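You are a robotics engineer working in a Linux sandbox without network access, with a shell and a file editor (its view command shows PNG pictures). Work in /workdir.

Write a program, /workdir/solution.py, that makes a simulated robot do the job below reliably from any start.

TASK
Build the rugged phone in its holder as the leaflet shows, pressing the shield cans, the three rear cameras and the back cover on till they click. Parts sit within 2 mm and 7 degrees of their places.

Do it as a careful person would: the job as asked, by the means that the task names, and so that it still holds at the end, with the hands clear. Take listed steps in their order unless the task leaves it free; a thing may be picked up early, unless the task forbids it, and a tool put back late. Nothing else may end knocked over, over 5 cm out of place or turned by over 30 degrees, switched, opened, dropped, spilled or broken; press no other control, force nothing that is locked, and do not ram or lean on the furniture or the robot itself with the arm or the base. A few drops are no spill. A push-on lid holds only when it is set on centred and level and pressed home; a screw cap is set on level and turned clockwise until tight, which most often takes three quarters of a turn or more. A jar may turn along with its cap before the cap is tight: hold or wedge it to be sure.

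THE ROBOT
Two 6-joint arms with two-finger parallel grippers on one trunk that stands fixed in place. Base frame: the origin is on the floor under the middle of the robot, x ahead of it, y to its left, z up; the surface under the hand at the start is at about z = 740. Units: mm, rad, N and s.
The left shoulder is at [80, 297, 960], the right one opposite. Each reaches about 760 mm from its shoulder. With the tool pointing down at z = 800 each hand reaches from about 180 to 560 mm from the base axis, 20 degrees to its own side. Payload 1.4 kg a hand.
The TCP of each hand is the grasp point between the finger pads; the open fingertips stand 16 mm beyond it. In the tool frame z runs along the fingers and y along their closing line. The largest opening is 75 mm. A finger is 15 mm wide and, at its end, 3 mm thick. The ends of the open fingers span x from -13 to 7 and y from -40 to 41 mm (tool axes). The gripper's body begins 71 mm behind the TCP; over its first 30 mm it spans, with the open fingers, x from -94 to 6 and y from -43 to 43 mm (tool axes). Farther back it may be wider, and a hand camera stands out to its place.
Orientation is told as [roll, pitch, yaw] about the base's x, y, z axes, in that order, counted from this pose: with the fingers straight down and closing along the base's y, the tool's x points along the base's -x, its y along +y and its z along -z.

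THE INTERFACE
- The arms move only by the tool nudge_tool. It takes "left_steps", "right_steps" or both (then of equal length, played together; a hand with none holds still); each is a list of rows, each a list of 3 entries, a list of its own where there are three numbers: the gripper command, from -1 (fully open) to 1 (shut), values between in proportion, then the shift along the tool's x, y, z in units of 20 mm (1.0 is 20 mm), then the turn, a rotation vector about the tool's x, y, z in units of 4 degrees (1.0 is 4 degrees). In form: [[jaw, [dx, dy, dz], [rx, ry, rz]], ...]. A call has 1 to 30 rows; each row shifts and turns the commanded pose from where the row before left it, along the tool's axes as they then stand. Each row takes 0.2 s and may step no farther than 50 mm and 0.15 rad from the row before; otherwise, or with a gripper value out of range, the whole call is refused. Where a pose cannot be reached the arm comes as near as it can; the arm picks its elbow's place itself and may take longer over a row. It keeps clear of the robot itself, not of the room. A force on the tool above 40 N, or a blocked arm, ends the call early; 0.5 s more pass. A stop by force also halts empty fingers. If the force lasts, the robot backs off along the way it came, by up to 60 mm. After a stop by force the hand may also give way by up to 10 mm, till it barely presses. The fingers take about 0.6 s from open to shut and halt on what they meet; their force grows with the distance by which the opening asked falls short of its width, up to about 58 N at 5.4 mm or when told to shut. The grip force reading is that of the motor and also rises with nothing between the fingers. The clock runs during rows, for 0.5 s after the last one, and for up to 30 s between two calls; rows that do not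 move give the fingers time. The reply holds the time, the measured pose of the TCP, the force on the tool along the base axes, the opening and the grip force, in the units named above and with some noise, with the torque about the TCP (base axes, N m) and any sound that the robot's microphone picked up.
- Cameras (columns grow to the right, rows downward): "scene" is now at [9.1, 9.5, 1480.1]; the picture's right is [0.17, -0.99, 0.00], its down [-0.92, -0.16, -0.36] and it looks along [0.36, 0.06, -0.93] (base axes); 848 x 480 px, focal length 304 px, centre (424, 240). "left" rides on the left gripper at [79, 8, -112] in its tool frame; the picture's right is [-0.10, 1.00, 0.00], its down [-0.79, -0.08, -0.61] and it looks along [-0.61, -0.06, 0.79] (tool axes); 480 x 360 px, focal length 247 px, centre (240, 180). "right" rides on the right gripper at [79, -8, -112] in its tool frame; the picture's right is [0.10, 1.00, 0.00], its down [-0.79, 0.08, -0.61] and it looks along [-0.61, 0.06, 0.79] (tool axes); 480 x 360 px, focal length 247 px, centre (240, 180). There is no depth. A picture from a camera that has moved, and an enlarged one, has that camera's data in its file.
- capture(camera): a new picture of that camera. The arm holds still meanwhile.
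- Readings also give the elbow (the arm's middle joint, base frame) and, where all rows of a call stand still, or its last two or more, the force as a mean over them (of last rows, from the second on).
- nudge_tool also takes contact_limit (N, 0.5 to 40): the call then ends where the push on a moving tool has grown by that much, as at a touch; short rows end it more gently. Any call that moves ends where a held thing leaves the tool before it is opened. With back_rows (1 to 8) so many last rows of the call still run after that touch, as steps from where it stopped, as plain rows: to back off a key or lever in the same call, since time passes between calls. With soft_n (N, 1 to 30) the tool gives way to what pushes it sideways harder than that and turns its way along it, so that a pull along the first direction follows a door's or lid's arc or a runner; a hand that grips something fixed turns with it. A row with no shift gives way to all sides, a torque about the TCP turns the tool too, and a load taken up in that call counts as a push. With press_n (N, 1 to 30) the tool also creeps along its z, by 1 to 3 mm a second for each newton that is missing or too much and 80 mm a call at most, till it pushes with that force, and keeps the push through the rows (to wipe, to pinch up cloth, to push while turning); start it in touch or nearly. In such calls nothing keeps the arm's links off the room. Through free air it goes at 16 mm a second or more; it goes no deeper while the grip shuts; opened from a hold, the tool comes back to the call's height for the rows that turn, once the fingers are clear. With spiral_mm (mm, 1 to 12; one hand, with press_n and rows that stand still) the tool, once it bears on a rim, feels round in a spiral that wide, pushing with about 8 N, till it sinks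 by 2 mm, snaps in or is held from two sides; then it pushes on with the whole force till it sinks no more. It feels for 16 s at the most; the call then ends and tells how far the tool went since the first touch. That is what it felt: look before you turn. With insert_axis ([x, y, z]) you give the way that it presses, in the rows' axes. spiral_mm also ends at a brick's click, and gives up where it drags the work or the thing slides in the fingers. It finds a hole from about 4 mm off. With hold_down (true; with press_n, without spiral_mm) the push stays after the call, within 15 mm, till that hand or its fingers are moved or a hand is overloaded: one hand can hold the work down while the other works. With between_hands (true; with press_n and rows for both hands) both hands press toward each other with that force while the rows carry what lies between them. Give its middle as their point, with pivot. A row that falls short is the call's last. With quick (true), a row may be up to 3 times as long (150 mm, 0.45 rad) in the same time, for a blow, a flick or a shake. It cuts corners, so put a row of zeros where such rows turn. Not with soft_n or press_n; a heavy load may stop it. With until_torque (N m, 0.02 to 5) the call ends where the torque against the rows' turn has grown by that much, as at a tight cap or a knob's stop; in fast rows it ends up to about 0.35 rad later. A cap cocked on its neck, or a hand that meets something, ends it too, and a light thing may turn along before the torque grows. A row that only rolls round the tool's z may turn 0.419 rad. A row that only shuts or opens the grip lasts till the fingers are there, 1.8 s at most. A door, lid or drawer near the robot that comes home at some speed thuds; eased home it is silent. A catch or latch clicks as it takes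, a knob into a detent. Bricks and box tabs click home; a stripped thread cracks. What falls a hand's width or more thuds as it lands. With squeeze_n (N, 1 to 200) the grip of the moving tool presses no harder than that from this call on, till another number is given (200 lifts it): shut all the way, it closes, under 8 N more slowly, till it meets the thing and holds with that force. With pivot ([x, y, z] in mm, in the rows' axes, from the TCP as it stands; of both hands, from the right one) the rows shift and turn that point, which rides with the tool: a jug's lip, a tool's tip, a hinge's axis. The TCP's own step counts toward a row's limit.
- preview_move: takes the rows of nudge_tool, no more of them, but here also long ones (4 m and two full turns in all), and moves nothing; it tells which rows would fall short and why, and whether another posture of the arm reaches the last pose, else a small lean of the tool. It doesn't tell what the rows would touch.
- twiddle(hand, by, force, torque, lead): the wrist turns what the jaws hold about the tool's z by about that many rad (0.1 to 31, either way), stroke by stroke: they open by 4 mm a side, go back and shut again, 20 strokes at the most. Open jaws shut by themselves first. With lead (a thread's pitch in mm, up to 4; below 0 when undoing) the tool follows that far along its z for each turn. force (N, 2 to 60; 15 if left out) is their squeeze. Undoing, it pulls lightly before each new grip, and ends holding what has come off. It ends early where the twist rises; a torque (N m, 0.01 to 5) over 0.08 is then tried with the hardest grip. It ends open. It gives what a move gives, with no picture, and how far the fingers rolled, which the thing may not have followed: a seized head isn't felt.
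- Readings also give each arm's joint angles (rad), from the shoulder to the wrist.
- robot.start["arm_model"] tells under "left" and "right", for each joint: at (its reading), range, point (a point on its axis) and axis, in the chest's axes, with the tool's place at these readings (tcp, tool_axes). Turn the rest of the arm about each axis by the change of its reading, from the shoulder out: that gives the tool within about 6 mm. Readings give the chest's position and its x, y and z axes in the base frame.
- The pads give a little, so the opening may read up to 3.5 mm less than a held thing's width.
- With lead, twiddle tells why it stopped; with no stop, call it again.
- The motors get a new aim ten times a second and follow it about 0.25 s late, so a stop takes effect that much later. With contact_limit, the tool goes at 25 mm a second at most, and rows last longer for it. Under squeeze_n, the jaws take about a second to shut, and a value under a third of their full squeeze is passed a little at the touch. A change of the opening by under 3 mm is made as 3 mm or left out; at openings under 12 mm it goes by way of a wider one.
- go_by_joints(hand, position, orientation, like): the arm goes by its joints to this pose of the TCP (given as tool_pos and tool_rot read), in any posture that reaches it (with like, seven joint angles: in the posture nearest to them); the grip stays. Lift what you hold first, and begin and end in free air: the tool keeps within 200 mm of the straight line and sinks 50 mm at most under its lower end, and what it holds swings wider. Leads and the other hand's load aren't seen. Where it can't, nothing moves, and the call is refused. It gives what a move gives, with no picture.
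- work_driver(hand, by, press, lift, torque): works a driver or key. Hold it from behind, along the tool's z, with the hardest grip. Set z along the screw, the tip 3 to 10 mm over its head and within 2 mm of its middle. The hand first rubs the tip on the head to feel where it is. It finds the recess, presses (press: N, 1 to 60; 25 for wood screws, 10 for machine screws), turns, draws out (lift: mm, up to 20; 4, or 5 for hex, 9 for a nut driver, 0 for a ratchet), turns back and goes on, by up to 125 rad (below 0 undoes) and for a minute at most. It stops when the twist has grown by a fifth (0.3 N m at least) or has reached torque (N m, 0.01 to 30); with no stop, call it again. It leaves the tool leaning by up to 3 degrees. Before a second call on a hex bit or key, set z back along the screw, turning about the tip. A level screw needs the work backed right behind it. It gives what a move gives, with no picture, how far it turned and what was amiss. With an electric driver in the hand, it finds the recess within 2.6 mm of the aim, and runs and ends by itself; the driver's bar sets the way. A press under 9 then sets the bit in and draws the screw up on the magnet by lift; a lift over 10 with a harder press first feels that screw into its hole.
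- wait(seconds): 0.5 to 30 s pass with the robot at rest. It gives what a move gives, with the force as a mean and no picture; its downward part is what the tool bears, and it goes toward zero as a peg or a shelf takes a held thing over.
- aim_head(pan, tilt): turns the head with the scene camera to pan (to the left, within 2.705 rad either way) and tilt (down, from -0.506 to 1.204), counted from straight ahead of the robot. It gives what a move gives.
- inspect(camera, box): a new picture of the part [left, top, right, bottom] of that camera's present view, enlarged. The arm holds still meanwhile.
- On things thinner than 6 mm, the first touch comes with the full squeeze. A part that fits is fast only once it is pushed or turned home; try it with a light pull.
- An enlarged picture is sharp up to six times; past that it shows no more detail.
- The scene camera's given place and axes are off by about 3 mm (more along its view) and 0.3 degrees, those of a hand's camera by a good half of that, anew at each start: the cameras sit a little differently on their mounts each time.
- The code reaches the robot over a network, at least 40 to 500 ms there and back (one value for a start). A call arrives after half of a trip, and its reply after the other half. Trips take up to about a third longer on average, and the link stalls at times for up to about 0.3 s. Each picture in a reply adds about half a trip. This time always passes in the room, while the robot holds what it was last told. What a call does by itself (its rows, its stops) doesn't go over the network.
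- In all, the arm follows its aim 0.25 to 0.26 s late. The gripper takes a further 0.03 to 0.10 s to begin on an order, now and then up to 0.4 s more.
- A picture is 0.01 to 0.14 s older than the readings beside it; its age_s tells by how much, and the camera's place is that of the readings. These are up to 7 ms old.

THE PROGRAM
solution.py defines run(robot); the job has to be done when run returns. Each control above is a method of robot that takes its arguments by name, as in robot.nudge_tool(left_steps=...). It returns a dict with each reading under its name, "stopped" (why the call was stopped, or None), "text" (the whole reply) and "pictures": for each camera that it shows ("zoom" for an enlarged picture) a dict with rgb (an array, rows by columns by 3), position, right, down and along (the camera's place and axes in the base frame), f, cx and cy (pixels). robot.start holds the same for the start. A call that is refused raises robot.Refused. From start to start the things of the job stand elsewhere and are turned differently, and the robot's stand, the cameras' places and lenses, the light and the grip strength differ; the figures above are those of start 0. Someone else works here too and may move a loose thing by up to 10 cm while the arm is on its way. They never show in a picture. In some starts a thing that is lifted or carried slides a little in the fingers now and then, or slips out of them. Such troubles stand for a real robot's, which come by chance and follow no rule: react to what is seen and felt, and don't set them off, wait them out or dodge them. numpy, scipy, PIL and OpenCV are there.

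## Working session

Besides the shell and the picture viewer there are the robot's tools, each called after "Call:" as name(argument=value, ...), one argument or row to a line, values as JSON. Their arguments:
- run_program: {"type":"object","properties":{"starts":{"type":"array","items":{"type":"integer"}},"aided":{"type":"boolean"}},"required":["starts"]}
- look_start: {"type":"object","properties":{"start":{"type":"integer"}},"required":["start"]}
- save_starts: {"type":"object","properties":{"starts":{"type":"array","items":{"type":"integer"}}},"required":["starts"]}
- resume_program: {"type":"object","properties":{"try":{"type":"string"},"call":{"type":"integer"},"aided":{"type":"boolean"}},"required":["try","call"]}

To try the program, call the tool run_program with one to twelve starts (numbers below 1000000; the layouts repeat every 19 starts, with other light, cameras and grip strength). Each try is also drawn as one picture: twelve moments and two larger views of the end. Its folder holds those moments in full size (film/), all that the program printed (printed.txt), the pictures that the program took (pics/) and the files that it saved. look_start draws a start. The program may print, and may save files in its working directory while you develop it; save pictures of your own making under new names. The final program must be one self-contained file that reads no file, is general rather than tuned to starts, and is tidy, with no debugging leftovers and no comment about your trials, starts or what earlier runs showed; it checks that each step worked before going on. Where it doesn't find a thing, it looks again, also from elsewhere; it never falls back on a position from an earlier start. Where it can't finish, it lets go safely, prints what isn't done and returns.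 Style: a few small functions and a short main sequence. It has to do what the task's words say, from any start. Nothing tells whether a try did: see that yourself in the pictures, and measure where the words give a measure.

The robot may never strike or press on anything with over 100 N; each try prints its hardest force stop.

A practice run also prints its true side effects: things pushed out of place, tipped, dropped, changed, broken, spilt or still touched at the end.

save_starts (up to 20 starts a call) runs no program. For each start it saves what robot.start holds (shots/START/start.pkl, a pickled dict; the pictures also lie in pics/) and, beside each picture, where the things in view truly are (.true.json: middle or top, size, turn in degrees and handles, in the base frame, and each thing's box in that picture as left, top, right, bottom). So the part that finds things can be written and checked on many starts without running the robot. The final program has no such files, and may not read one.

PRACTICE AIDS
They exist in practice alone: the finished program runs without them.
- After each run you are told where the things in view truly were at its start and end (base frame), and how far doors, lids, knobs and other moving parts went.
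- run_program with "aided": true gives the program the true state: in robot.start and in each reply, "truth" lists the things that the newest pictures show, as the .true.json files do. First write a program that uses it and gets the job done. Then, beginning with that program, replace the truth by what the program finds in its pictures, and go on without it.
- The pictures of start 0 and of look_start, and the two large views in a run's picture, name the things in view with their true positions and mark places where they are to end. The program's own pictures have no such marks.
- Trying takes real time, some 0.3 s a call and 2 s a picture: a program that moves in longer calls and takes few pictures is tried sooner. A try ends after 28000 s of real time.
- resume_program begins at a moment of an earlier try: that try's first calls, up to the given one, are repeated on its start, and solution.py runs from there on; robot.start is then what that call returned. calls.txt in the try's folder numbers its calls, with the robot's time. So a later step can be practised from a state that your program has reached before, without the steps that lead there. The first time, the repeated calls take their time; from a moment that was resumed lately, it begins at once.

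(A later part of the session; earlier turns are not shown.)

```bash
cd /workdir; cat src/d_vision.py
```

```text
# ---------------------------------------------------------------- seeing

FOCUS, FAR = 150, 3000


class View:
    """A picture with its camera's pose in the mat frame, and a mask of what the hand doesn't hide."""

    def __init__(self, picture, T, enlarged=False):
        self.rgb, self.f, self.T, self.enlarged = picture['rgb'].astype(np.float32), picture['f'], T, enlarged
        self.centre = np.array([picture['cx'], picture['cy']]) - 0.5
        self.free = np.ones(self.rgb.shape[:2], np.uint8)

    def pixels(self, points):
        p = carry(inv(self.T), points)
        return self.centre + self.f * p[..., :2] / np.maximum(p[..., 2:], 1)

    def rays(self, uv):
        return unit(np.c_[(uv - self.centre) / self.f, np.ones(len(uv))]) @ self.T[:3, :3].T

    def shows(self, uv):
        size = np.array(self.free.shape[::-1])
        at = np.clip(uv, 0, size - 1).astype(int)
        return ((uv > 3) & (uv < size - 4)).all(1) & (self.free[at[:, 1], at[:, 0]] > 0)

    def sample(self, uv):
        return cv2.remap(self.rgb, uv.astype(np.float32), None, cv2.INTER_LINEAR, borderMode=cv2.BORDER_REPLICATE)


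def camera_pose(picture):
    axes = np.column_stack([picture['right'], picture['down'], picture['along']])
    return pose(picture['position'], Rotation.from_matrix(axes).as_matrix())


def cast(things, eye, rays):
    """How far each ray goes among the things, given as (solids, pose), and the colour that it meets."""
    depth, colour = np.full(len(rays), 1e4), np.tile(np.array(TABLE, float), (len(rays), 1))
    for solids, T in things:
        solids, o, d = np.asarray(solids), carry(inv(T), eye), rays @ T[:3, :3] + 1e-9
        low = np.c_[solids[:, :2] - solids[:, 2:4], solids[:, 4]] - o
        high = np.c_[solids[:, :2] + solids[:, 2:4], solids[:, 5]] - o
        middle, reach = (low + high) / 2, np.linalg.norm(high - low, axis=1) / 2
        r, s = np.nonzero((d @ middle.T) ** 2 > (middle ** 2).sum(1) - reach ** 2)
        a, b = low[s] / d[r], high[s] / d[r]
        enter, leave = np.minimum(a, b), np.maximum(a, b)
        k = solids[s, 6] >= solids[s, 2:4].max(1)
        dk, mk = d[r[k], :2], middle[s[k], :2]
        dd = (dk ** 2).sum(1)
        along = (dk * mk).sum(1) / dd
        half = along ** 2 - ((mk ** 2).sum(1) - solids[s[k], 2] ** 2) / dd
        half = np.sign(half) * np.sqrt(np.abs(half))
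        enter[k, :2], leave[k, :2] = (along - half)[:, None], (along + half)[:, None]
        t = enter.max(1)
        hits = np.flatnonzero((t < leave.min(1)) & (t > 0) & (t < depth[r]))
        hits = hits[np.argsort(-t[hits])]
        depth[r[hits]] = t[hits]
        colour[r[hits]] = np.where((enter[hits, 2] >= t[hits])[:, None], solids[s[hits], 7:10], solids[s[hits], 10:13])
    return depth, colour


def rims(solids, eye, spacing):
    """Points and directions along the rims of the solids, and up the flanks of tall round ones."""
    out = []
    for x, y, hx, hy, z0, z1, corner in np.asarray(solids)[:, :7]:
        if corner >= max(hx, hy):
            a = np.linspace(0, 2 * np.pi, max(10, int(2 * np.pi * hx / spacing)), endpoint=False)
            n = np.c_[np.cos(a), np.sin(a)]
            xy = n * hx + (x, y)
            across = unit(np.array([y - eye[1], eye[0] - x]))
            out += [[[*((x, y) + s * hx * across), z, 0, 0, 1]] for s in SIDES for z in np.arange(z0 + 2.5, z1 - 1, spacing)]
        else:
            xs, ys = ((np.arange(k) + 0.5) / k * 2 * h - h for h in (hx - corner, hy - corner)
                      for k in [int(2 * h / spacing + 0.5) or 1])
            xy = np.vstack([np.c_[0 * ys + s * hx, ys] for s in (-1, 1)] + [np.c_[xs, 0 * xs + s * hy] for s in (-1, 1)]) + (x, y)
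            n = np.repeat([[-1, 0], [1, 0], [0, -1], [0, 1]], [len(ys)] * 2 + [len(xs)] * 2, 0)
        rows = np.c_[xy, np.full(len(xy), z1), -n[:, 1], n[:, 0], np.zeros(len(xy))]
        out.append(rows)
        if z1 - z0 > 0.5:
            out.append(rows[((eye[:2] - xy) * n).sum(1) > 0] - (0, 0, z1 - z0, 0, 0, 0))
    return np.vstack(out)


class Edges:
    """The edge points of some things that a view should show, with the change of colour across each."""

    def __init__(self, view, things, others=(), gap=5):
        eye, rows = view.T[:3, 3], []
        for solids, T in things:
            solids = np.asarray(solids)
            distance = max(np.linalg.norm(T[:3, 3] - eye) if solids[:, 2].max() < 100 else eye[2], 120)
            r = rims(solids, carry(inv(T), eye), gap * distance / view.f)
            rows.append(np.c_[carry(T, r[:, :3]), r[:, 3:] @ T[:3, :3].T])
        rows = np.vstack(rows)
        rows = rows[view.shows(view.pixels(rows[:, :3]))]
        uv = view.pixels(rows[:, :3])
        normal = unit(view.pixels(rows[:, :3] + rows[:, 3:]) - uv)[:, ::-1] * (1, -1)
        depth, colour = cast([*things, *others], eye, view.rays(np.vstack([uv, uv + 1.5 * normal, uv - 1.5 * normal])))
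        n = len(rows)
        change = colour[n:2 * n] - colour[2 * n:]
        keep = (depth[:n] > np.linalg.norm(rows[:, :3] - eye, axis=1) - 0.3) & (np.linalg.norm(change, axis=1) > 30)
        self.view, self.points, self.normal, self.change = view, rows[keep, :3], normal[keep], change[keep]

    def responses(self, reach):
        """How much the picture looks like each edge (0 to 1), at every half pixel across it."""
        uv, across = self.view.pixels(self.points), np.arange(-2 * reach - 2, 2 * reach + 3) / 2
        middle = uv[:, None] + self.normal[:, None] * across[:, None]
        along = self.normal[:, ::-1] * (1, -1)
        profile = np.mean([self.view.sample(middle + k * along[:, None]) for k in (-2, -1, 0, 1, 2)], 0)
        profile = np.einsum('nkc,nc->nk', profile, unit(self.change))
        slope = np.maximum(profile[:, 4:] - profile[:, :-4], 0) / (0.5 * np.linalg.norm(self.change, axis=1)[:, None])
        return slope / (slope + 0.5)


def peaks(response, expected, width):
    """The likeliest place of each edge near where it is expected, in pixels, and its strength."""
    reach = (response.shape[1] - 1) / 4
    across = np.arange(1, response.shape[1] - 1) / 2 - reach
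    a, b, c = response[:, :-2], response[:, 1:-1], response[:, 2:]
    score = b * ((b >= a) & (b > c)) * np.exp(-0.5 * ((across - expected[:, None]) / width) ** 2)
    row, k = np.arange(len(b)), score.argmax(1)
    a, b, c = a[row, k], b[row, k], c[row, k]
    return across[k] + np.clip(0.25 * (c - a) / (2 * b - a - c + 1e-6), -0.3, 0.3), b * (score[row, k] > 0)


def slopes(edges, frame):
    """Pixels that each edge point moves across its edge for a small step, in the frame's axes, of what it is on."""
    view = edges.view
    p = carry(inv(view.T), edges.points)
    g = np.c_[edges.normal, -(edges.normal * p[:, :2]).sum(1) / p[:, 2]] * view.f / p[:, 2:]
    g = g @ view.T[:3, :3].T @ frame[:3, :3]
    return np.c_[g, np.cross(carry(inv(frame), edges.points), g)]


def fit(edge_sets, frame, spread, reach, centre=np.zeros(6)):
    """The small step that lays the edges on the pictures' own, given its expected size along and about the frame's axes.

    Also gives the share of the edges that is then found, and the step's covariance.
    """
    J = np.vstack([slopes(e, frame) for e in edge_sets])
    prior = np.diag(1 / np.square(np.r_[spread[:3], np.radians(spread[3:])]))
    if len(J) < 8:
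        return np.zeros(6), 0.0, np.linalg.inv(prior)
    response = np.vstack([e.responses(reach) for e in edge_sets if len(e.points)])
    step = np.zeros(6)
    for width in np.geomspace(reach / 1.5, 0.7, 9):
        found, strength = peaks(response, J @ step, 1.5 * width)
        weight = strength ** 2 / (1 + ((found - J @ step) / width) ** 2) ** 2 / (0.5 + width ** 2)
        H = J.T @ (J * weight[:, None]) + prior
        step = np.linalg.solve(H, J.T @ (weight * found) + prior @ centre)
    return step, np.mean((strength > 0.35) & (np.abs(found - J @ step) < 1.2)), np.linalg.inv(H)


def gradients(view, shrink):
    """The picture's colour slopes along columns and rows, smaller and with strong edges toned down."""
    small = cv2.GaussianBlur(cv2.resize(view.rgb, None, fx=1 / shrink, fy=1 / shrink, interpolation=cv2.INTER_AREA), (0, 0), 0.9)
    g = np.array([cv2.Sobel(small, -1, 1, 0), cv2.Sobel(small, -1, 0, 1)]) / 8
    free = cv2.resize(view.free, small.shape[1::-1], interpolation=cv2.INTER_NEAREST)
    return g * (free / (np.sqrt((g ** 2).sum((0, 3))) + 12))[..., None].astype(np.float32)


def slide(edges, reach, shrink=2, slopes_seen=None):
    """The shift in the picture, up to reach pixels, at which the edges match best, and how well (0 to 1)."""
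    g = gradients(edges.view, shrink) if slopes_seen is None else slopes_seen
    if len(edges.points) < 8:
        return np.zeros(2), 0.0
    at = np.rint((edges.view.pixels(edges.points) + 0.5) / shrink - 0.5).astype(int)
    low, size, pad = at.min(0), np.ptp(at, axis=0) + 1, int(reach / shrink) + 1
    score = 0
    for axis in (0, 1):
        template = np.zeros((size[1], size[0], 3), np.float32)
        np.add.at(template, (at[:, 1] - low[1], at[:, 0] - low[0]), unit(edges.change) * edges.normal[:, axis, None])
        padded = cv2.copyMakeBorder(g[axis], pad, pad, pad, pad, cv2.BORDER_CONSTANT)
        window = padded[low[1]:low[1] + size[1] + 2 * pad, low[0]:low[0] + size[0] + 2 * pad]
        score = score + cv2.matchTemplate(window, template, cv2.TM_CCORR)
    _, best, _, where = cv2.minMaxLoc(score)
    return (np.array(where) - pad) * float(shrink), best / len(at)


def place_camera(views, things, others, reach, spread=(20, 20, 20, 5, 5, 5), rounds=(8, 4, 3)):
    """Corrects the pose that the views share, by the things of known place.

    Gives the share of their edges that is found, and the covariance of the point in focus.
    """
    def move(T):
        for view in views:
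            view.T = T

    first = views[0]
    if reach:
        shift, _ = slide(Edges(first, things, others), reach)
        move(first.T @ pose(rotation=Rotation.from_rotvec(np.array([shift[1], -shift[0], 0]) / first.f).as_matrix()))
    for width in rounds:
        frame = first.T @ pose((0, 0, FOCUS))
        step, share, cov = fit([Edges(view, things, others) for view in views], frame, spread, width)
        move(frame @ inv(step_pose(step)) @ pose((0, 0, -FOCUS)))
    return share, cov


def locate(solids, guess, views, others, spread, reach=0, axes=np.eye(4)):
    """The pose of a thing near a guess, and the share of its edges that is found there.

    spread: the expected error along and about the axes, which are fixed to the thing.
    reach: how many mm it may lie aside in the enlarged views.
    """
    frame = guess @ axes
    if reach:
        middle = carry(inv(axes), (0, 0, np.asarray(solids)[:, 5].mean()))
        rows, shifts = [np.diag(0.3 / np.array(spread[:3]))], [np.zeros(3)]
        for view in [view for view in views if view.enlarged]:
            uv = view.pixels(carry(frame, middle + np.eye(4, 3)))
            rows.append((uv[:3] - uv[3]).T)
            shifts.append(slide(Edges(view, [(solids, guess)], others), reach * np.abs(rows[-1]).max())[0])
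        frame = frame @ pose(np.linalg.lstsq(np.vstack(rows), np.concatenate(shifts))[0])
    start = frame
    for width in (14, 8, 4, 3)[reach < 7:]:
        edge_sets = [Edges(view, [(solids, frame @ inv(axes))], others) for view in views]
        step, share, _ = fit(edge_sets, frame, spread, width, step_of(inv(frame) @ start))
        frame = frame @ step_pose(step)
    return frame @ inv(axes), share


def tones(rgb):
    """Colours as numbers whose distance counts hue more than shade."""
    logs = np.log(rgb + 15)
    return logs - 0.7 * logs.mean(-1, keepdims=True)


def oddness(view, things, step):
    """At every so many pixels: how far the picture's colour is from what the things should show there, and that colour."""
    uv = np.moveaxis(np.indices(view.free.shape)[::-1, ::step, ::step], 0, 2)
    depth, colour = cast(things, view.T[:3, 3], view.rays(uv.reshape(-1, 2)))
    colour, free = colour.reshape(*uv.shape[:2], 3), view.free[::step, ::step] > 0
    gap = tones(cv2.blur(view.rgb, (3, 3))[::step, ::step]) - tones(colour)
    known = free & (depth.reshape(free.shape) < FAR)
    light = np.median(gap[known if known.any() else free], 0)
    return np.linalg.norm(gap - light, axis=2) * free, colour


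def evidence(solids, T, views, others):
    """Whether the colours of the views speak for a thing at a pose (up to 1) or against it (down to -1)."""
    sums = np.zeros(2)
    for view in views:
        (absent, plain), (present, painted) = (oddness(view, things, 5) for things in (others, [*others, (solids, T)]))
        sums += [odd[(plain != painted).any(2)].sum() for odd in (absent, present)]
    return (sums[0] - sums[1]) / (sums.sum() + 1e-9)


def from_above(middle, radius, scale):
    """An empty view of a square round a point from far above, with so many pixels to a mm."""
    size = 2 * int(radius * scale)
    return View({'rgb': np.zeros((size, size, 3)), 'f': FAR * scale, 'cx': size / 2, 'cy': size / 2},
                pose(np.add(middle, (0, 0, FAR)), turn('x', 180)))


def search(solids, view, known, middle, radius, scale, step):
    """The best match for a thing that lies level with a point and within a radius of it: its score and pose.

    What the known things explain is left out, and so is all that lies far off the mat. step: the degrees between the turns tried.
    """
    top = np.add(middle, (0, 0, np.median(np.asarray(solids)[:, 5])))
    blank, seen = from_above(top, radius, scale), from_above(top, radius, scale)
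    rays = seen.rays(np.indices(seen.free.shape)[::-1].reshape(2, -1).T)
    points = (seen.T[:3, 3] - rays * FAR / rays[:, 2:]).reshape(*seen.free.shape, 3)
    maps = view.pixels(points).astype(np.float32)
    seen.rgb, seen.free = view.sample(maps), cv2.remap(view.free, maps, None, cv2.INTER_NEAREST)
    if known:
        odd = np.clip(oddness(view, known, 2)[0] / 0.25 - 0.8, 0, 1).astype(np.float32)
        odd = cv2.dilate(cv2.erode(odd, np.ones((2, 2)), anchor=(0, 0)), np.ones((6, 6)))
        near = (np.abs(points - MAT_MIDDLE)[..., :2] < np.add(MAT_SHAPE[0][2:4], (45, 80))).all(2)
        seen.free = seen.free * near * cv2.remap(odd, maps / 2, None, cv2.INTER_LINEAR)
    slopes_seen, found = gradients(seen, 1), []
    for yaw in range(-180, 180, step):
        T = flat(*middle, yaw)
        shift, score = slide(Edges(blank, [(solids, T)], [(MAT_SHAPE, pose(middle))] * bool(known), gap=2), radius * scale, 1, slopes_seen)
        found.append((score, pose((shift[0] / scale, -shift[1] / scale, 0)) @ T))
    return max(found, key=lambda match: match[0])


def fingertip(view):
    """The middle of the last 6 square mm of the finger that an enlarged view shows against the mat. None if it isn't clear."""
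    crop = np.s_[95:265, 150:330]
    blue, free = cv2.GaussianBlur(view.rgb[..., 2] - view.rgb[..., 0], (0, 0), 1.5)[crop], view.free[crop] > 0
    dark = blue < 0.5 * np.median(blue[free])
    labels = cv2.connectedComponents(dark.astype(np.uint8))[1]
    finger = labels == np.bincount(labels[dark & ~free], minlength=2).argmax()
    top = finger.any(1).argmax()
    column = int(np.flatnonzero(finger[top]).mean())
    window = np.zeros_like(finger)
    window[max(top - 15, 0):top + 45, max(column - 45, 0):column + 45] = True
    near = cv2.dilate(finger.astype(np.uint8), np.ones((9, 9))) > 0
    if (window & ~near).sum() < 1500 or np.median(blue[free]) < 20:
        return None
    finger = window & near & (blue < (np.median(blue[window & ~near]) + np.median(blue[window & finger])) / 2)
    counts = finger.sum(1)
    weight = finger * np.clip((6 * (view.f / FOCUS) ** 2 - np.cumsum(counts) + counts) / np.maximum(counts, 1), 0, 1)[:, None]
    return (np.indices(finger.shape)[::-1] * weight).sum((1, 2)) / (weight.sum() + 1e-9) + (crop[1].start, crop[0].start)
```

```bash
cd /workdir; cat src/e_arm.py
```

```text
# ---------------------------------------------------------------- arms
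# A hand's pose has its origin between the ends of the fingers, y along the closing line, z up the fingers and
# x away from its camera.

UPRIGHT = np.diag([-1.0, 1.0, -1.0])
TIPS = pose((2, 0, 16), UPRIGHT)
JOINTS = [0, 1, 3, 4, 5, 6]
STIFFNESS = np.array([80, 80, 80, 10, 10, 10]) * 1000.0
FRICTION = np.array([0.0045, 0.013, 0.009, 0.007, 0.0085, 0.005])
SLACK, BENT, CARRY, NEAR = 0.0025, 0.42, 48, 340
# A finger's sections: height, the far edge's x and the thickness.
FINGER = np.array([[0, 8, 3.2], [20, 26, 7.5], [60, 67, 24], [75, 80, 27]])
# The front edge of the plate that the arms stand on, in the base frame.
PLATE = np.array([163, 0, 856])
# Balls round the hand's bulk, the camera first: their middles in the hand's frame, and their radii.
BULK, RADII = np.array([(-77, 0, 128, 1), *((x, 50 * s, 71, 1) for x in (1, 92) for s in SIDES)]), np.array([24, 10, 10, 10, 10])
FINGERTIPS = np.array([[-4, -39.35, 0.85], [-4, 39.35, 0.85]])


class Failed(Exception):
    """A step didn't work."""


class Stopped(Failed):
    """The robot ended a move early."""


class Lost(Failed):
    """A part isn't where it was."""


def hand_pose(p, yaw, tilt):
    return pose(p, turn('yz', -tilt, yaw))


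class Chain:
    """The joints and links of one arm, in the base frame."""

    def __init__(self, start, side):
        model, chest = start['arm_model'][side], np.array(start['chest position'])
        self.at, self.range = np.array(model['at'])[JOINTS], np.array(model['range'])[JOINTS].T + [[0.02], [-0.02]]
        self.range[0, 2] = BENT
        self.points, self.axes = np.array(model['point'])[JOINTS] + chest, unit(np.array(model['axis'])[JOINTS])
        self.home = pose(model['tcp'] + chest, Rotation.from_matrix(np.transpose(model['tool_axes'])).as_matrix()) @ TIPS

    def forward(self, q):
        """The hand's poses and Jacobians for rows of joint angles."""
        q = np.atleast_2d(q)
        spins = Rotation.from_rotvec(((q - self.at)[..., None] * self.axes).reshape(-1, 3)).as_matrix().reshape(-1, 6, 3, 3)
        T, axes, points = np.tile(np.eye(4), (len(q), 1, 1)), np.zeros((len(q), 6, 3)), np.zeros((len(q), 6, 3))
        for j in range(6):
            axes[:, j], points[:, j] = T[:, :3, :3] @ self.axes[j], T[:, :3, :3] @ self.points[j] + T[:, :3, 3]
            T[:, :3, :3] = T[:, :3, :3] @ spins[:, j]
            T[:, :3, 3] = points[:, j] - T[:, :3, :3] @ self.points[j]
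        T = T @ self.home
        return T, np.concatenate([np.cross(axes, T[:, None, :3, 3] - points), axes], 2).mT

    def inverse(self, T, q=None, rounds=20, offsets=0):
        """Joint angles for the hand's poses, and by how many mm each falls short."""
        T, scale = np.reshape(T, (-1, 4, 4)), np.array([1, 1, 1, 200, 200, 200])
        if q is None:
            bearing = np.arctan2(*(T[:, :2, 3] - self.points[0, :2]).T[::-1])
            roll = (np.arctan2(-T[:, 0, 1], T[:, 1, 1]) - bearing + np.pi) % (2 * np.pi) - np.pi
            mirror = np.sign(self.axes[0, 2])
            q = np.c_[mirror * bearing, np.tile([0.8, 1.3, 1.0, 1.57], (len(T), 1)), -mirror * roll]
        q = np.atleast_2d(q)
        for _ in range(rounds):
            now, J = self.forward(q + offsets)
            gap = scale * np.c_[T[:, :3, 3] - now[:, :3, 3], Rotation.from_matrix(T[:, :3, :3] @ now[:, :3, :3].mT).as_rotvec()]
            J, step = J * scale[:, None], 0 * q
            for _ in range(2):
                J = J * ~((q <= self.range[0]) & (step < 0) | (q >= self.range[1]) & (step > 0))[:, None]
                step = np.linalg.solve(J.mT @ J + 4 * np.eye(6), J.mT @ gap[..., None])[..., 0]
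            q = np.clip(q + step / np.maximum(1, np.abs(step).max(1, keepdims=True) / 0.3), *self.range)
        return q, np.linalg.norm(gap, axis=1)


class Arm(Chain):
    """One arm: its readings, what has been learnt about their errors, and moves that allow for its friction."""

    def __init__(self, robot, side):
        super().__init__(robot.start, side)
        self.robot, self.side, self.jaw = robot, side, 75.0
        self.parked, self.snapped, self.setbacks = False, False, Counter()
        # The readings' errors: six joint offsets, the sag of three joints under load, and the mat's place and turn.
        self.errors, self.cov = np.zeros(13), np.diag(np.r_[[0.04] * 6, [0.015] * 3, 8, 8, 6, 0.6] ** 2)
        # How far each joint trails its command: whichever way it moves, and on top of that against its motion.
        self.drag, self.drag_cov = np.c_[np.zeros(6), FRICTION], np.tile(np.diag([0.005, 0.002]) ** 2, (6, 1, 1))
        self.q = np.array(robot.start[side + '_joint angles'])[JOINTS]
        self.turret = self.q[0]
        self.note(robot.start)
        self.aim, self.command = self.reading, self.q
        self.mount = inv(self.reading) @ camera_pose(robot.start['pictures'][side])
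        self.reset()

    def note(self, reply):
        """Takes in the readings of a reply."""
        self.reply, self.width, self.force = reply, reply[self.side + '_width'], np.array(reply[self.side + '_force'])
        axes = Rotation.from_euler('xyz', reply[self.side + '_tool_rot']).as_matrix() @ UPRIGHT
        self.snapped |= 'snap' in reply['text'] or 'click' in reply['text']
        self.reading = pose(reply[self.side + '_tool_pos'], axes) @ TIPS
        q = self.inverse(self.reading, np.array(reply[self.side + '_joint angles'])[JOINTS], 2)[0][0]
        moved, self.q = np.abs(q - self.q).sum(), q
        self.turret = np.clip(self.turret, q[0] - SLACK, q[0] + SLACK)
        self.cov[:6, :6] += np.eye(6) * 0.002 ** 2 * min(moved, 1)
        self.drag_cov[:, 0, 0] += np.array([0.001, 0.003, 0.003, 0.003, 0.002, 0.001]) ** 2 * moved ** 2 + 0.0003 ** 2

    def offsets(self, q, errors):
        return errors[:6] + np.r_[0, errors[6:9], 0, 0] * self.forward(q)[1][:, 2] / 300

    def pose(self, change=0):
        """Where the hand truly is, in the mat frame."""
        errors = self.errors + change
        return inv(flat(*errors[9:])) @ self.forward(np.r_[self.turret, self.q[1:]] + self.offsets(self.q, errors))[0][0]

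    def angles(self, targets):
        """What the joints read with the hand at poses in the mat frame, and by how many mm each falls short."""
        targets = flat(*self.errors[9:]) @ targets
        q = self.inverse(targets, rounds=12)[0]
        offsets = self.offsets(q - self.errors[:6], self.errors)
        return self.inverse(targets, q - offsets, 6, offsets)

    def reach(self, target):
        q, short = self.angles(target)
        if short[0] > 1:
            raise Failed('a pose is out of reach')
        return q[0]

    def learn(self, seen, cov):
        """Corrects the errors by the camera's pose as a picture shows it."""
        ahead = self.mount @ pose((0, 0, FOCUS))
        back = inv(self.pose() @ ahead)
        H = np.transpose([step_of(back @ self.pose(d * 1e-5) @ ahead) / 1e-5 for d in np.eye(13)])
        gain = self.cov @ H.T @ np.linalg.inv(H @ self.cov @ H.T + cov)
        self.errors = self.errors + gain @ step_of(back @ seen @ pose((0, 0, FOCUS)))
        self.cov = self.cov - gain @ H @ self.cov
        self.cov = (self.cov + self.cov.T) / 2

    def row(self, start, end, share=1.0):
        """The robot's row for a share of the way from one aim to another."""
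        step = share * step_of(TIPS @ inv(start) @ end @ inv(TIPS))
        return [float(np.clip(1 - self.jaw / 37.5, -1, 1)), list(step[:3] / 20), list(np.degrees(step[3:]) / 4)]

    def send(self, commands, **options):
        """Moves through the commanded joint angles, one row each, or more where the steps are long."""
        rows = []
        for aim in self.forward(np.clip(commands, *self.range))[0]:
            step = step_of(TIPS @ inv(self.aim) @ aim @ inv(TIPS))
            for k in range(int(max(np.linalg.norm(step[:3]) / 45, np.linalg.norm(step[3:]) / 0.14)) + 1, 0, -1):
                rows.append(self.row(self.aim, aim, 1 / k))
                self.aim = self.aim @ inv(TIPS) @ step_pose(np.r_[np.multiply(rows[-1][1], 20), np.radians(rows[-1][2]) * 4]) @ TIPS
        self.command = commands[-1]
        for first in range(0, len(rows), 30):
            self.note(self.robot.nudge_tool(**{self.side + '_steps': rows[first:first + 30]}, **options))
            why = self.reply['stopped'] or ('out of reach' in self.reply['text'] and 'the arm fell short')
            if why:
                say('STOP', why, self.force, self.width, self.reply['text'].splitlines()[-1][:200])
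                self.aim, self.command = self.reading, self.q + self.drag[:, 0]
                self.reset()
                raise Stopped(why)

    def reset(self):
        """Sets the robot's own aim to the command anew: the two drift apart over many moves."""
        command = np.clip(self.command, *self.range)
        aim = self.forward(command)[0][0]
        tool = aim @ inv(TIPS)
        with suppress(self.robot.Refused):
            self.note(self.robot.go_by_joints(hand=self.side, position=list(tool[:3, 3]), like=list(np.insert(command, 2, 0)),
                                              orientation=list(Rotation.from_matrix(tool[:3, :3] @ UPRIGHT).as_euler('xyz'))))
            self.aim = aim

    def trailed(self, command, way):
        """Learns from how far the joints have stayed behind a command after a free move the given ways."""
        H = np.c_[np.ones(6), way]
        PH = np.einsum('jab,jb->ja', self.drag_cov, H)
        gain = PH / ((PH * H).sum(1) + 0.003 ** 2)[:, None]
        self.drag += gain * np.clip(command - self.q - (self.drag * H).sum(1), -0.012, 0.012)[:, None]
        self.drag_cov -= gain[:, :, None] * PH[:, None]

    def rise(self, q, slant=0):
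        """Joint steps that raise the fingertips by 1 mm, at a slant toward y, with every joint in motion so that none sticks."""
        J = self.forward(q)[1][0]
        return np.linalg.solve(np.vstack([J[:3], np.eye(6)[[0, 2, 5]]]), [0, slant, 1, 0.0008, -0.0016, 0.0006])

    def column(self, q, heights, way=-1, slant=0):
        """Commands that go down (-1) or up (1) through the given heights above the joint angles."""
        up = self.rise(q, slant)
        return q + self.drag[:, 0] + way * self.drag[:, 1] * np.sign(up) + np.outer(heights, up)

    def over(self, target, height, slant=0):
        """The pose that the hand passes at a height on its way down to a target."""
        q = self.reach(target)
        low, high = self.forward([q, q + height * self.rise(q, slant)])[0]
        return pose(target[:3, 3] + (0, slant * height, height), (target @ inv(low) @ high)[:3, :3])

    def bearing(self, q, forces):
        """Commands that press straight down from the joint angles with the given forces."""
        return self.column(q, [0]) - np.outer(forces, self.forward(q)[1][0, 2] / STIFFNESS)

    def miss(self, target):
        """How far the fingertips are from a pose: ahead, along the closing line and above it."""
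        return (self.pose() - target)[:3, 3] @ turn('z', np.degrees(np.arctan2(-target[0, 1], target[1, 1])))

    def come_down(self, target, height=20, before=None):
        """Comes straight down to a pose in free air from above it."""
        q = self.reach(target) - np.r_[SLACK, np.zeros(5)]
        if before is None:
            before = self.column(self.q, np.array([0.15, 0.4, 0.8]) * max(target[2, 3] + height - self.pose()[2, 3], 0), 1)
        commands = [*before, *self.column(q, height * np.array([1, 1, 0.6, 0.3, 0.12, 0.04, 0]))]
        self.send([*commands, commands[-1], q + self.drag[:, 0]])
        self.trailed(commands[-1], -np.sign(self.rise(q)))
        self.turret = self.q[0] + SLACK

    def settle(self, target, tolerance, tries=4):
        """Comes down to a pose anew, so many times at most, till it is met. Tells whether no move was needed."""
        for count in range(tries):
            say('    settle', count, self.miss(target))
            if (np.abs(self.miss(target)) < tolerance).all():
                return not count
            self.come_down(target)
        return False

    def bear(self, target, force, slant=0):
        """Sinks onto a pose from a little above it and bears on it with a force."""
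        q = self.reach(target) - np.r_[SLACK, np.zeros(5)]
        self.send([*self.column(q, self.miss(target)[2] * np.array([0.85, 0.6, 0.35, 0.15, 0.05, 0]), slant=slant),
                   *self.bearing(q, force * np.array([0.1, 0.25, 0.5, 0.75, 1, 1]))])
        self.turret = self.q[0] + SLACK

    def push(self, force):
        """Presses straight down from where the fingers bear, up to a force, and eases off again."""
        with suppress(Stopped):
            self.send(self.bearing(self.q, 4 + (force - 4) * np.r_[1:9, 8, 8, 6, 4, 2, 0] / 8))
        say('  press', self.side, force, self.snapped, self.force)

    def lift(self, height):
        """Goes straight up."""
        self.send(self.column(self.q, [0, 3, min(8, height), height, height], 1))

    def meets_body(self, commands):
        """Asks the robot whether its own body is in the way of the commands."""
        aims = [self.aim, *self.forward(np.clip(commands, *self.range))[0]]
        return min(aim[0, 3] for aim in aims) < NEAR and 'body' in self.robot.preview_move(
            **{self.side + '_steps': [self.row(start, end) for start, end in zip(aims, aims[1:])]})['text']

    def route(self, target, level=CARRY):
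        """Commands that lead round the robot's body to a level above a pose, and that level's height. None if there is no such way."""
        q, height = self.reach(target), max(20, level - target[2, 3])
        ends = np.array([self.command, self.column(q, [height])[0]])
        places = self.forward(ends)[0][:, :3, 3]
        count = int(max(np.linalg.norm(places[1] - places[0]) / 22, np.abs(ends[1] - ends[0]).max() / 0.09)) + 2
        share = (1 - np.cos(np.pi * np.arange(1, count) / count))[:, None] / 2
        path = ends[0] + share * (ends[1] - ends[0])
        poses = self.forward(path)[0]
        for bulge in (0, 40, 90):
            poses[:, :3, 3] = places[0] + share * (places[1] - places[0]) + np.sqrt(np.sin(np.pi * share)) * (bulge, 0, 0)
            path = self.inverse(poses, path, 6)[0]
            if not self.meets_body([*path[::count // 24 + 1], *self.column(q, [height, 0])]):
                return path, height
            if bulge == 90: say('    body', self.side, bulge, target[:3, 3], round(yaw_of(target)), round(lean_of(target)))
        return None

    def can_go(self, target):
        """Whether there is a way to a pose, with some room to spare toward the robot."""
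        with suppress(Failed):
            return (flat(*self.errors[9:]) @ target)[0, 3] > NEAR or self.route(pose((-4, 0, -4)) @ target) is not None
        return False

    def go(self, target, level=CARRY):
        """Goes up to a level, over to a pose and down to it."""
        self.parked = False
        if self.pose()[2, 3] < level - 3:
            self.lift(level - self.pose()[2, 3])
        self.reset()
        route = self.route(target, level)
        if route is None:
            raise Failed("the robot's body is in the way")
        self.come_down(target, route[1], route[0])

    def park(self):
        if not self.parked:
            self.go(inv(flat(*self.errors[9:])) @ hand_pose((250, 400 if self.side == 'left' else -400, 950), 0, 0))
        self.parked = True

    def grip(self, jaw, **options):
        self.jaw = jaw
        self.send([self.command] * 2, **options)

    def view(self, box=None):
        """A new picture of the hand's camera, or of a part of its view, with the fingers and the robot's plate masked."""
        if box is None:
            picture = self.robot.capture(camera=self.side)['pictures'][self.side]
        else:
            picture = self.robot.inspect(camera=self.side, box=[float(b) for b in box])['pictures']['zoom']
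        view = View(picture, self.mount, box is not None)
        for s in SIDES:
            corners = np.array([[(x, s * (self.width / 2 + y), z) for x in (-5.3, far) for y in (-0.2, thick + 1)] for z, far, thick in FINGER])
            for k in range(len(FINGER) - 1):
                outline = cv2.convexHull(np.rint(view.pixels(corners[k:k + 2].reshape(-1, 3))).astype(np.int32))
                cv2.fillConvexPoly(view.free, outline, 0)
        view.free[max(0, int(view.pixels(np.array([-5, 40, 74]))[1])):] = 0
        view.T = self.pose() @ self.mount
        eye = flat(*self.errors[9:]) @ view.T
        if eye[2, 3] > PLATE[2]:
            normal = np.cross(PLATE + (8, 0, 0) - eye[:3, 3], (0, 1, 0)) @ eye[:3, :3]
            v, u = np.indices(view.free.shape)
            view.free[normal[0] * (u - view.centre[0]) + normal[1] * (v - view.centre[1]) + normal[2] * view.f < 0] = 0
        view.free = cv2.erode(view.free, np.ones((7, 7), np.uint8))
        return view

    def find_eye(self):
        """The camera's place on the hand, by where it shows the open fingertips against the mat. None if they aren't clear."""
        rays = []
        for point in FINGERTIPS:
            middle = View(self.robot.start['pictures'][self.side], self.mount).pixels(point)
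            view = self.view(np.r_[middle - (40, 30), middle + (40, 30)])
            view.T, tip = self.mount, fingertip(view)
            if tip is None:
                return None
            rays.append(view.rays(tip[None])[0])
        across = np.eye(3) - np.einsum('ka,kb->kab', rays, rays)
        eye = np.linalg.lstsq(np.vstack(across), np.einsum('kab,kb->ka', across, FINGERTIPS).ravel())[0]
        miss = np.abs(np.einsum('kab,kb->ka', across, FINGERTIPS - eye)).max()
        say('tips', self.side, round(miss, 3), eye - self.mount[:3, 3])
        return eye if miss < 0.4 and np.linalg.norm(eye - self.mount[:3, 3]) < 9 else None

    def look(self, things, others=(), close=None):
        """Looks, finds the hand's true pose by the things of known place, and gives the views.

        close: a point in the mat frame and the size in mm of what is to be seen enlarged round it.
        """
        views = [self.view()]
        guess, best = views[0].T, (0, None, None)
        for reach, roll in ((0, 0), (40, 0), (60, 4), (60, -4), (60, 8), (60, -8)):
            views[0].T = guess @ inv(self.mount) @ flat(0, 0, 0, roll) @ self.mount
            best = max(best, (*place_camera(views, things, others, reach), views[0].T), key=lambda b: b[0])
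            if best[0] > 0.6:
                break
        share, cov, views[0].T = best
        self.share = [share]
        if share < 0.4:
            say('NO BEARINGS', share)
            raise Failed('the hand camera finds no bearings')
        if close is not None:
            point, size = close
            half = np.clip(size / 2 * views[0].f / np.linalg.norm(point - guess[:3, 3]), 40, 200) * np.array([1, 0.75])
            middle = np.clip(views[0].pixels(point), half, (480, 360) - half)
            views.append(self.view(np.r_[middle - half, middle + half]))
            views[1].T = views[0].T
            # The phone has some play in its holder, so the holder doesn't count for a close look at something small.
            things, holder = ([thing for thing in things if (thing[0] is HOLDER and size < 200) == wanted] for wanted in (False, True))
            share, cov = place_camera(views, things, [*others, *holder], 0, rounds=(8, 5, 3))
            self.share += [share]
        self.learn(views[0].T, 4 * cov + np.diag([0.03] * 3 + [0.0008] * 3) ** 2)
        for view in views:
            view.T = self.pose() @ self.mount
        return views
```

```bash
cd /workdir; cat src/f_plan.py; cat dev/pre.py dev/hooks.py dev/mk.sh dev/ev.sh dev/sec.sh
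```

```text
# ---------------------------------------------------------------- planning

TILTS = np.arange(-30, 41, 5)
GAPS = (22, 12, 8, 5, 3.5)
SPOTS = np.array([(x, y, 0.0) for x in range(-200, 81, 20) for y in range(-320, 321, 20)])


def above(T, height):
    return pose((0, 0, height)) @ T


def extent(name):
    """A part's size along x and y, and its height."""
    solids = np.asarray(SHAPES[name])
    return np.r_[2 * (np.abs(solids[:, :2]) + solids[:, 2:4]).max(0), solids[:, 5].max()]


def patch(size, step):
    """Points all over a rectangle round the origin."""
    return np.array([(x, y, 0) for x in np.linspace(-size[0] / 2, size[0] / 2, int(size[0] / step) + 2)
                     for y in np.linspace(-size[1] / 2, size[1] / 2, int(size[1] / step) + 2)])


def heights(things, points):
    """The top of whatever stands under each point."""
    top = np.full(len(points), -8.0)
    for solids, T in things:
        local = carry(inv(T), points)
        solids = np.asarray(solids)
        solids = solids[((solids[:, :2] + solids[:, 2:4] > local[:, :2].min(0)) & (solids[:, :2] - solids[:, 2:4] < local[:, :2].max(0))).all(1)]
        beyond = np.maximum(np.abs(local[:, None, :2] - solids[:, :2]) - solids[:, 2:4] + solids[:, 6:7], 0)
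        inside = np.linalg.norm(beyond, axis=2) <= solids[:, 6]
        top = np.maximum(top, np.where(inside, points[:, 2:] + solids[:, 5] - local[:, 2:], -8).max(1, initial=-8))
    return top


def bare(things, points, overhang=0):
    """Whether only the mat lies under the points, or the table up to so many mm beside the mat."""
    return (np.abs(points - MAT_MIDDLE)[:, :2] < np.add(MAT_SHAPE[0][2:4], overhang)).all() and heights(things, points).max() < 0.5


def overlap(things, hand, width, gap, margin=0):
    """How much higher the hand has to be for its fingers to clear the things by a margin while they open from a width by a gap."""
    points = []
    for z in (0, 1.5, 3, 5, 8, 12):
        far, thick = (np.interp(z, FINGER[:, 0], FINGER[:, k]) for k in (1, 2))
        points += [(x, s * (width / 2 + y), z) for x in np.linspace(-5.5 - margin, far + 0.5 + margin, 9) for s in SIDES
                   for y in np.linspace(0.4, thick + gap / 2 + 0.3 + margin, 7)]
    points = carry(hand, points)
    return (heights(things, points) - points[:, 2]).max()


def strain(arm, hands):
    """What it costs an arm to work at each of the poses: infinite where it can't."""
    q, short = arm.angles(np.array(hands))
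    room = np.minimum(q - arm.range[0], arm.range[1] - q)
    # How far the hand stays from the robot's plate, and its camera ahead of that.
    beyond = (arm.forward(q)[0] @ BULK.T)[:, [0, 2]] - PLATE[[0, 2], None]
    clear, ahead = (np.linalg.norm(np.maximum(beyond, 0), axis=1) - RADII).min(1), beyond[:, 0, 0]
    cost = (np.maximum(0.35 - room, 0) * (1, 1, 20, 10, 10, 5)).sum(1) + 0.1 * np.maximum(30 - clear, 0) + 0.05 * np.maximum(55 - ahead, 0)
    return np.where((short < 0.5) & (room.min(1) > 0.1) & (clear > 7) & (ahead > 7), cost, np.inf)


class Grip:
    """A way to hold a part: the arm, the hand's pose and its level axes in the part's frame, the part's width there, and the cost."""

    def __init__(self, arm, name, yaw, tilt, shift):
        self.arm, self.name, self.yaw, self.tilt = arm, name, yaw, tilt
        self.width, low = (np.broadcast_to(pair, 2)[int(yaw % 180 == 0)] for pair in PARTS[name][2:])
        # The fingertips' lowest corner, and how far from the part's middle it goes for the pads to bear evenly.
        corner, ahead = (-5, -np.interp(tilt, (0, 10, 20, 35), (6.5, 5, 3.5, 2))) if tilt >= 0 else (8, max(7 + 0.28 * tilt, 1))
        self.axes = flat(0, 0, low, yaw) @ pose((-shift, 0, 0))
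        self.hand = self.axes @ hand_pose((ahead * (0.7 if name in ROUND else 1), 0, 0), 0, tilt) @ pose((-corner, 0, 0))
        self.cost = ((tilt - 7) / 14) ** 2 + (shift / 20) ** 2 + 2.5 * arm.setbacks[name, yaw]
        self.gaps, self.held = [GAPS[0], GAPS[1]], None

    def make_room(self, ends, things):
        """Chooses how far to open at the source (0) and the goal (1), and holds higher where the fingers need it."""
        raised = 0
        for end, T in ends.items():
            # At the goal the fingers may come to rest on firm things; else they have to clear everything.
            near = [(solids, above(at, -1.1 if end and any(solids is firm for firm in FIRM) else 0.3))
                    for solids, at in (*things, (SHAPES[self.name], T))]
            options = [(max(overlap(near, T @ self.hand, self.width, gap - 2 * end, (1 - end) * max(gap - 5, 0) / 5), 0), gap)
                       for gap in np.minimum(GAPS[end:], SNUG.get(self.name, 75 - self.width))]
            lift, self.gaps[end] = min(options, key=lambda option: 6 * option[0] + (15, 6)[end] / option[1])
            raised, self.cost = max(raised, lift), self.cost + (15, 6)[end] / self.gaps[end] - 0.5
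        self.hand, self.cost = above(self.hand, raised), self.cost + 6 * raised if raised < 1.2 else np.inf


def best_grip(arm, name, yaw, ends, things):
    """The best grip of an arm on a part from one side, for its source (0), its goal (1) or both."""
    shifts = (0, -18, 18) if name in LONG and extent(name)[int(yaw % 180 > 0)] > 50 else (0,)
    grips = [Grip(arm, name, yaw, tilt, shift) for tilt in TILTS for shift in shifts]
    for grip, cost in zip(grips, sum(strain(arm, [T @ grip.hand for grip in grips]) for T in ends.values())):
        grip.cost += cost
    best, least = None, np.inf
    for grip in sorted(grips, key=lambda grip: grip.cost):
        if grip.cost < least:
            grip.make_room(ends, things)
        if grip.cost < least and (0 not in ends or arm.can_go(ends[0] @ grip.hand)):
            best, least = grip, grip.cost
    return best


def good_grips(arms, name, ends, things):
    """The best grips on a part from its different sides, the best of all first."""
    yaws = [yaw for yaw in range(0, 360, 30 if name in ROUND else 90) if PARTS[name][2][yaw % 180 == 0]]
    return sorted(filter(None, (best_grip(arm, name, yaw, ends, things) for arm in arms for yaw in yaws)), key=lambda grip: grip.cost)[:6]


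def stopover(arms, name, grips, near, goal, things):
    """The cost, the one of the grips, and the free place on the mat near a point that are best for taking a part on to its goal."""
    size = extent(name)[:2] + 24
    spots = sorted(SPOTS[::2], key=lambda spot: np.linalg.norm(spot - near) + np.linalg.norm(spot - goal[:3, 3]))
    spots = [spot for spot in spots if bare(things, spot + patch([size.min()] * 2, 7))][:24]
    places = [T for spot in spots for yaw in range(0, 360, 15) for T in [flat(*spot, yaw)] if bare(things, carry(T, patch(size, 7)), size.max() / 4)]
    legs = [grips, good_grips(arms, name, {1: goal}, things)]
    if not (places and all(legs)):
        return np.inf, None, None
    first, second = (np.array([grip.cost + strain(grip.arm, [T @ grip.hand for T in places]) for grip in leg]) for leg in legs)
    costs = first + second.min(0) + [1.5 * (heights(things, carry(T, patch(size + 20, 7))).max() > 0.5) for T in places]
    grip, place = np.unravel_index(costs.argmin(), costs.shape)
    return costs.min(), grips[grip], places[place]


def plan(arms, name, source, goal, things, aside=False):
    """The grip for a part and where to put it: at its goal, or at a stopover if that is asked for or no one grip does well at both ends."""
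    best = [(np.inf, None, None)] if aside else [(grip.cost, grip, goal) for grip in good_grips(arms, name, {0: source, 1: goal}, things)]
    if not best or best[0][0] > 4 and (aside or name not in THIN):
        cost, grip, place = stopover(arms, name, good_grips(arms, name, {0: source}, things), source[:3, 3], goal, things)
        best.append((cost + 3, grip, place))
    cost, grip, place = min(best, key=lambda option: option[0])
    if cost == np.inf:
        raise Failed('no grip suits the ' + name)
    return grip, place


def best_hand(arms, point, spot, tilts=TILTS):
    """The arm and the hand's pose that best bring a spot of the hand's frame to a point."""
    turns = np.array([(yaw, tilt) for yaw in range(-180, 180, 15) for tilt in tilts])
    hands = [hand_pose(point, yaw, tilt) @ pose(np.negative(spot)) for yaw, tilt in turns]
    costs = np.array([strain(arm, hands) + (((turns - (0, 8)) / (150, 9)) ** 2).sum(1) for arm in arms])
    for arm, hand in zip(*np.unravel_index(np.argsort(costs, axis=None)[:40], costs.shape)):
        if costs[arm, hand] < np.inf and arms[arm].can_go(hands[hand]):
            return arms[arm], hands[hand]
    raise Failed('a place is out of reach')
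import pickle
ORG={0:(410,86),1:(560,-64),2:(510,-14),3:(410,-14),4:(460,86),5:(460,86),6:(510,-14),7:(460,86),8:(460,36),9:(510,86),10:(410,86),11:(460,-14),12:(560,136),13:(410,86),14:(510,36),15:(510,-14),16:(460,36),17:(510,136),18:(510,86)}
np.set_printoptions(precision=2,suppress=True,linewidth=200)
def say(*a):
    with open('log.txt','a') as f: print(*a,file=f)
def kit_things(skip=()):
    return [(BOARD,np.eye(4)),(HOLDER,np.eye(4)),(FRAME,np.eye(4))]+[(SHAPES[n],flat(k[0],k[1],FOAM,k[4])) for n,k in KIT.items() if n in SHAPES and n not in skip and n!='camera bracket']
def true_origin(robot):
    t={x['name']:x for x in robot.start['truth']}
    k=[n for n in ('earpiece','main board','loudspeaker','charging coil','sim reader','large camera','port guard') if n in t][0]
    O=np.array(t[k]['centre'])-[*KIT[k][:2],0]; O[2]=748
    return O
import time
T0=time.time()
def draw(view,edges,s=2,reach=3):
    im=cv2.resize(view.rgb.astype(np.uint8)[...,::-1],None,fx=s,fy=s,interpolation=cv2.INTER_CUBIC)
    m=cv2.resize(view.free,im.shape[1::-1],interpolation=cv2.INTER_NEAREST)==0
    im[m]=im[m]//2+np.array([60,0,60],np.uint8)
    for e in edges:
        if not len(e.points): continue
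        f,st=peaks(e.responses(reach),np.zeros(len(e.points)),1.0)
        for p,ok in zip(view.pixels(e.points),(st>.35)&(abs(f)<1.2)):
            cv2.circle(im,tuple(np.rint(((p+.5)*s-.5)*16).astype(int)),16,(0,255,0) if ok else (0,0,255),-1,cv2.LINE_AA,4)
    return im
_locate=locate; COUNT=[0]
def locate(solids,guess,views,others,spread,reach=0,axes=np.eye(4)):
    T,share=_locate(solids,guess,views,others,spread,reach,axes)
    if reach: return T,share
    COUNT[0]+=1
    name=[n for n in SHAPES if SHAPES[n] is solids]
    pickle.dump(dict(name=name,guess=guess,T=T,share=share,spread=spread,reach=reach,axes=axes,others=[(np.asarray(s,np.float32),t) for s,t in others],views=[dict(jpg=cv2.imencode('.png',v.rgb.astype(np.uint8))[1],f=v.f,centre=v.centre,enlarged=v.enlarged,free=cv2.imencode('.png',v.free)[1],T=v.T) for v in views]),open('loc%03d.pkl'%COUNT[0],'wb'))
    with open('log.txt','a') as f: f.write('[%d]'%COUNT[0])
    return T,share
def brief(T):
    s=step_of(T); return '%s %s'%(s[:3],np.degrees(s[3:]).round(1))
_search=search
def search(solids,view,known,*a):
    COUNT[0]+=1; v=view
    pickle.dump(dict(name=[n for n in SHAPES if SHAPES[n] is solids],args=a,others=[(np.asarray(s,np.float32),t) for s,t in known],views=[dict(jpg=cv2.imencode('.png',v.rgb.astype(np.uint8))[1],f=v.f,centre=v.centre,enlarged=True,free=cv2.imencode('.png',v.free)[1],T=v.T)]),open('loc%03d.pkl'%COUNT[0],'wb'))
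    with open('log.txt','a') as f: f.write('[%d]'%COUNT[0])
    return _search(solids,view,known,*a)
def resumed(robot,start,upto,extra={}):
    """A bench at a later moment: the parts before upto lie in the phone."""
    first=pickle.load(open('/workdir/shots/%d/start.pkl'%(start%19),'rb'))
    now=dict(robot.start); now['arm_model']=first['arm_model']; pics={}
    for side in ('left','right'):
        pics[side]=robot.capture(camera=side)['pictures'][side]
    now['pictures']=pics
    now.update({k:v for k,v in robot.wait(seconds=0.5).items() if k!='pictures'}); robot.start=now
    bench=Bench(robot)
    for arm in bench.arms: arm.errors[9:12]=*ORG[start%19],748; arm.jaw=arm.width
    bench.where.pop('camera bracket')
    for name in list(PARTS)[:list(PARTS).index(upto) if upto else None]: bench.where[name]=bench.goal(name)
    bench.where.update(extra)
    return bench
_run=run
def run(robot):
    cap=robot.capture
    def capture(**k):
        r=cap(**k)
        if 'truth' in r:
            with open('truth.pkl','ab') as f: pickle.dump((COUNT[0],r['clock'] if 'clock' in r else None,r['truth']),f)
        return r
    try: robot.capture=capture
    except Exception as e: say('no hook',e)
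    _run(robot)
def pack(v): return dict(jpg=cv2.imencode('.png',v.rgb.astype(np.uint8))[1],f=v.f,centre=v.centre,enlarged=v.enlarged,free=cv2.imencode('.png',v.free)[1],T=v.T)
def dump_looks():
    _look=Arm.look
    def look(self,things,others=(),close=None):
        before=self.pose(); views=_look(self,things,others,close); COUNT[0]+=1
        pickle.dump(dict(name=['look'],before=before@self.mount,T=self.pose(),share=self.share[-1],mount=self.mount,things=[(np.asarray(s,np.float32),t) for s,t in things],others=[(np.asarray(s,np.float32),t) for s,t in others],views=[pack(v) for v in views]),open('loc%03d.pkl'%COUNT[0],'wb'))
        say('   look',COUNT[0],self.pose()[:3,3],'change',(self.pose()-before)[:3,3])
        return views
    Arm.look=look
#!/bin/bash
cd /workdir; cat src/[a-x]_*.py dev/pre.py dev/hooks.py dev/$1.py > solution.py
#!/bin/bash
# only the notable events of runs
for r in "$@"; do echo "== $r"; sed 's/np.float64//g; s/\(\[[0-9]*\]\)*\(\[[0-9]*\]\)/\2/' /workdir/runs/$r/log.txt | grep -E "FAILED|GAVE|NO BEAR|not found|STOP|down [2-9]|clearing|laying|press.* (29|36) |Trace" | cut -c1-${W:-130} | uniq -c | sed 's/^ *1 //' | head -${N:-25}; done
#!/bin/bash
# sec.sh RUN 'from regex' 'to regex' [exclude] [width]: a section of a log
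sed 's/np.float64//g; s/\(\[[0-9]*\]\)*\(\[[0-9]*\]\)/\2/' /workdir/runs/$1/log.txt | awk "/$2/{p=1} p{print} p&&/$3/{exit}" | grep -v -E "${4:-^$}" | cut -c1-${5:-150}
```

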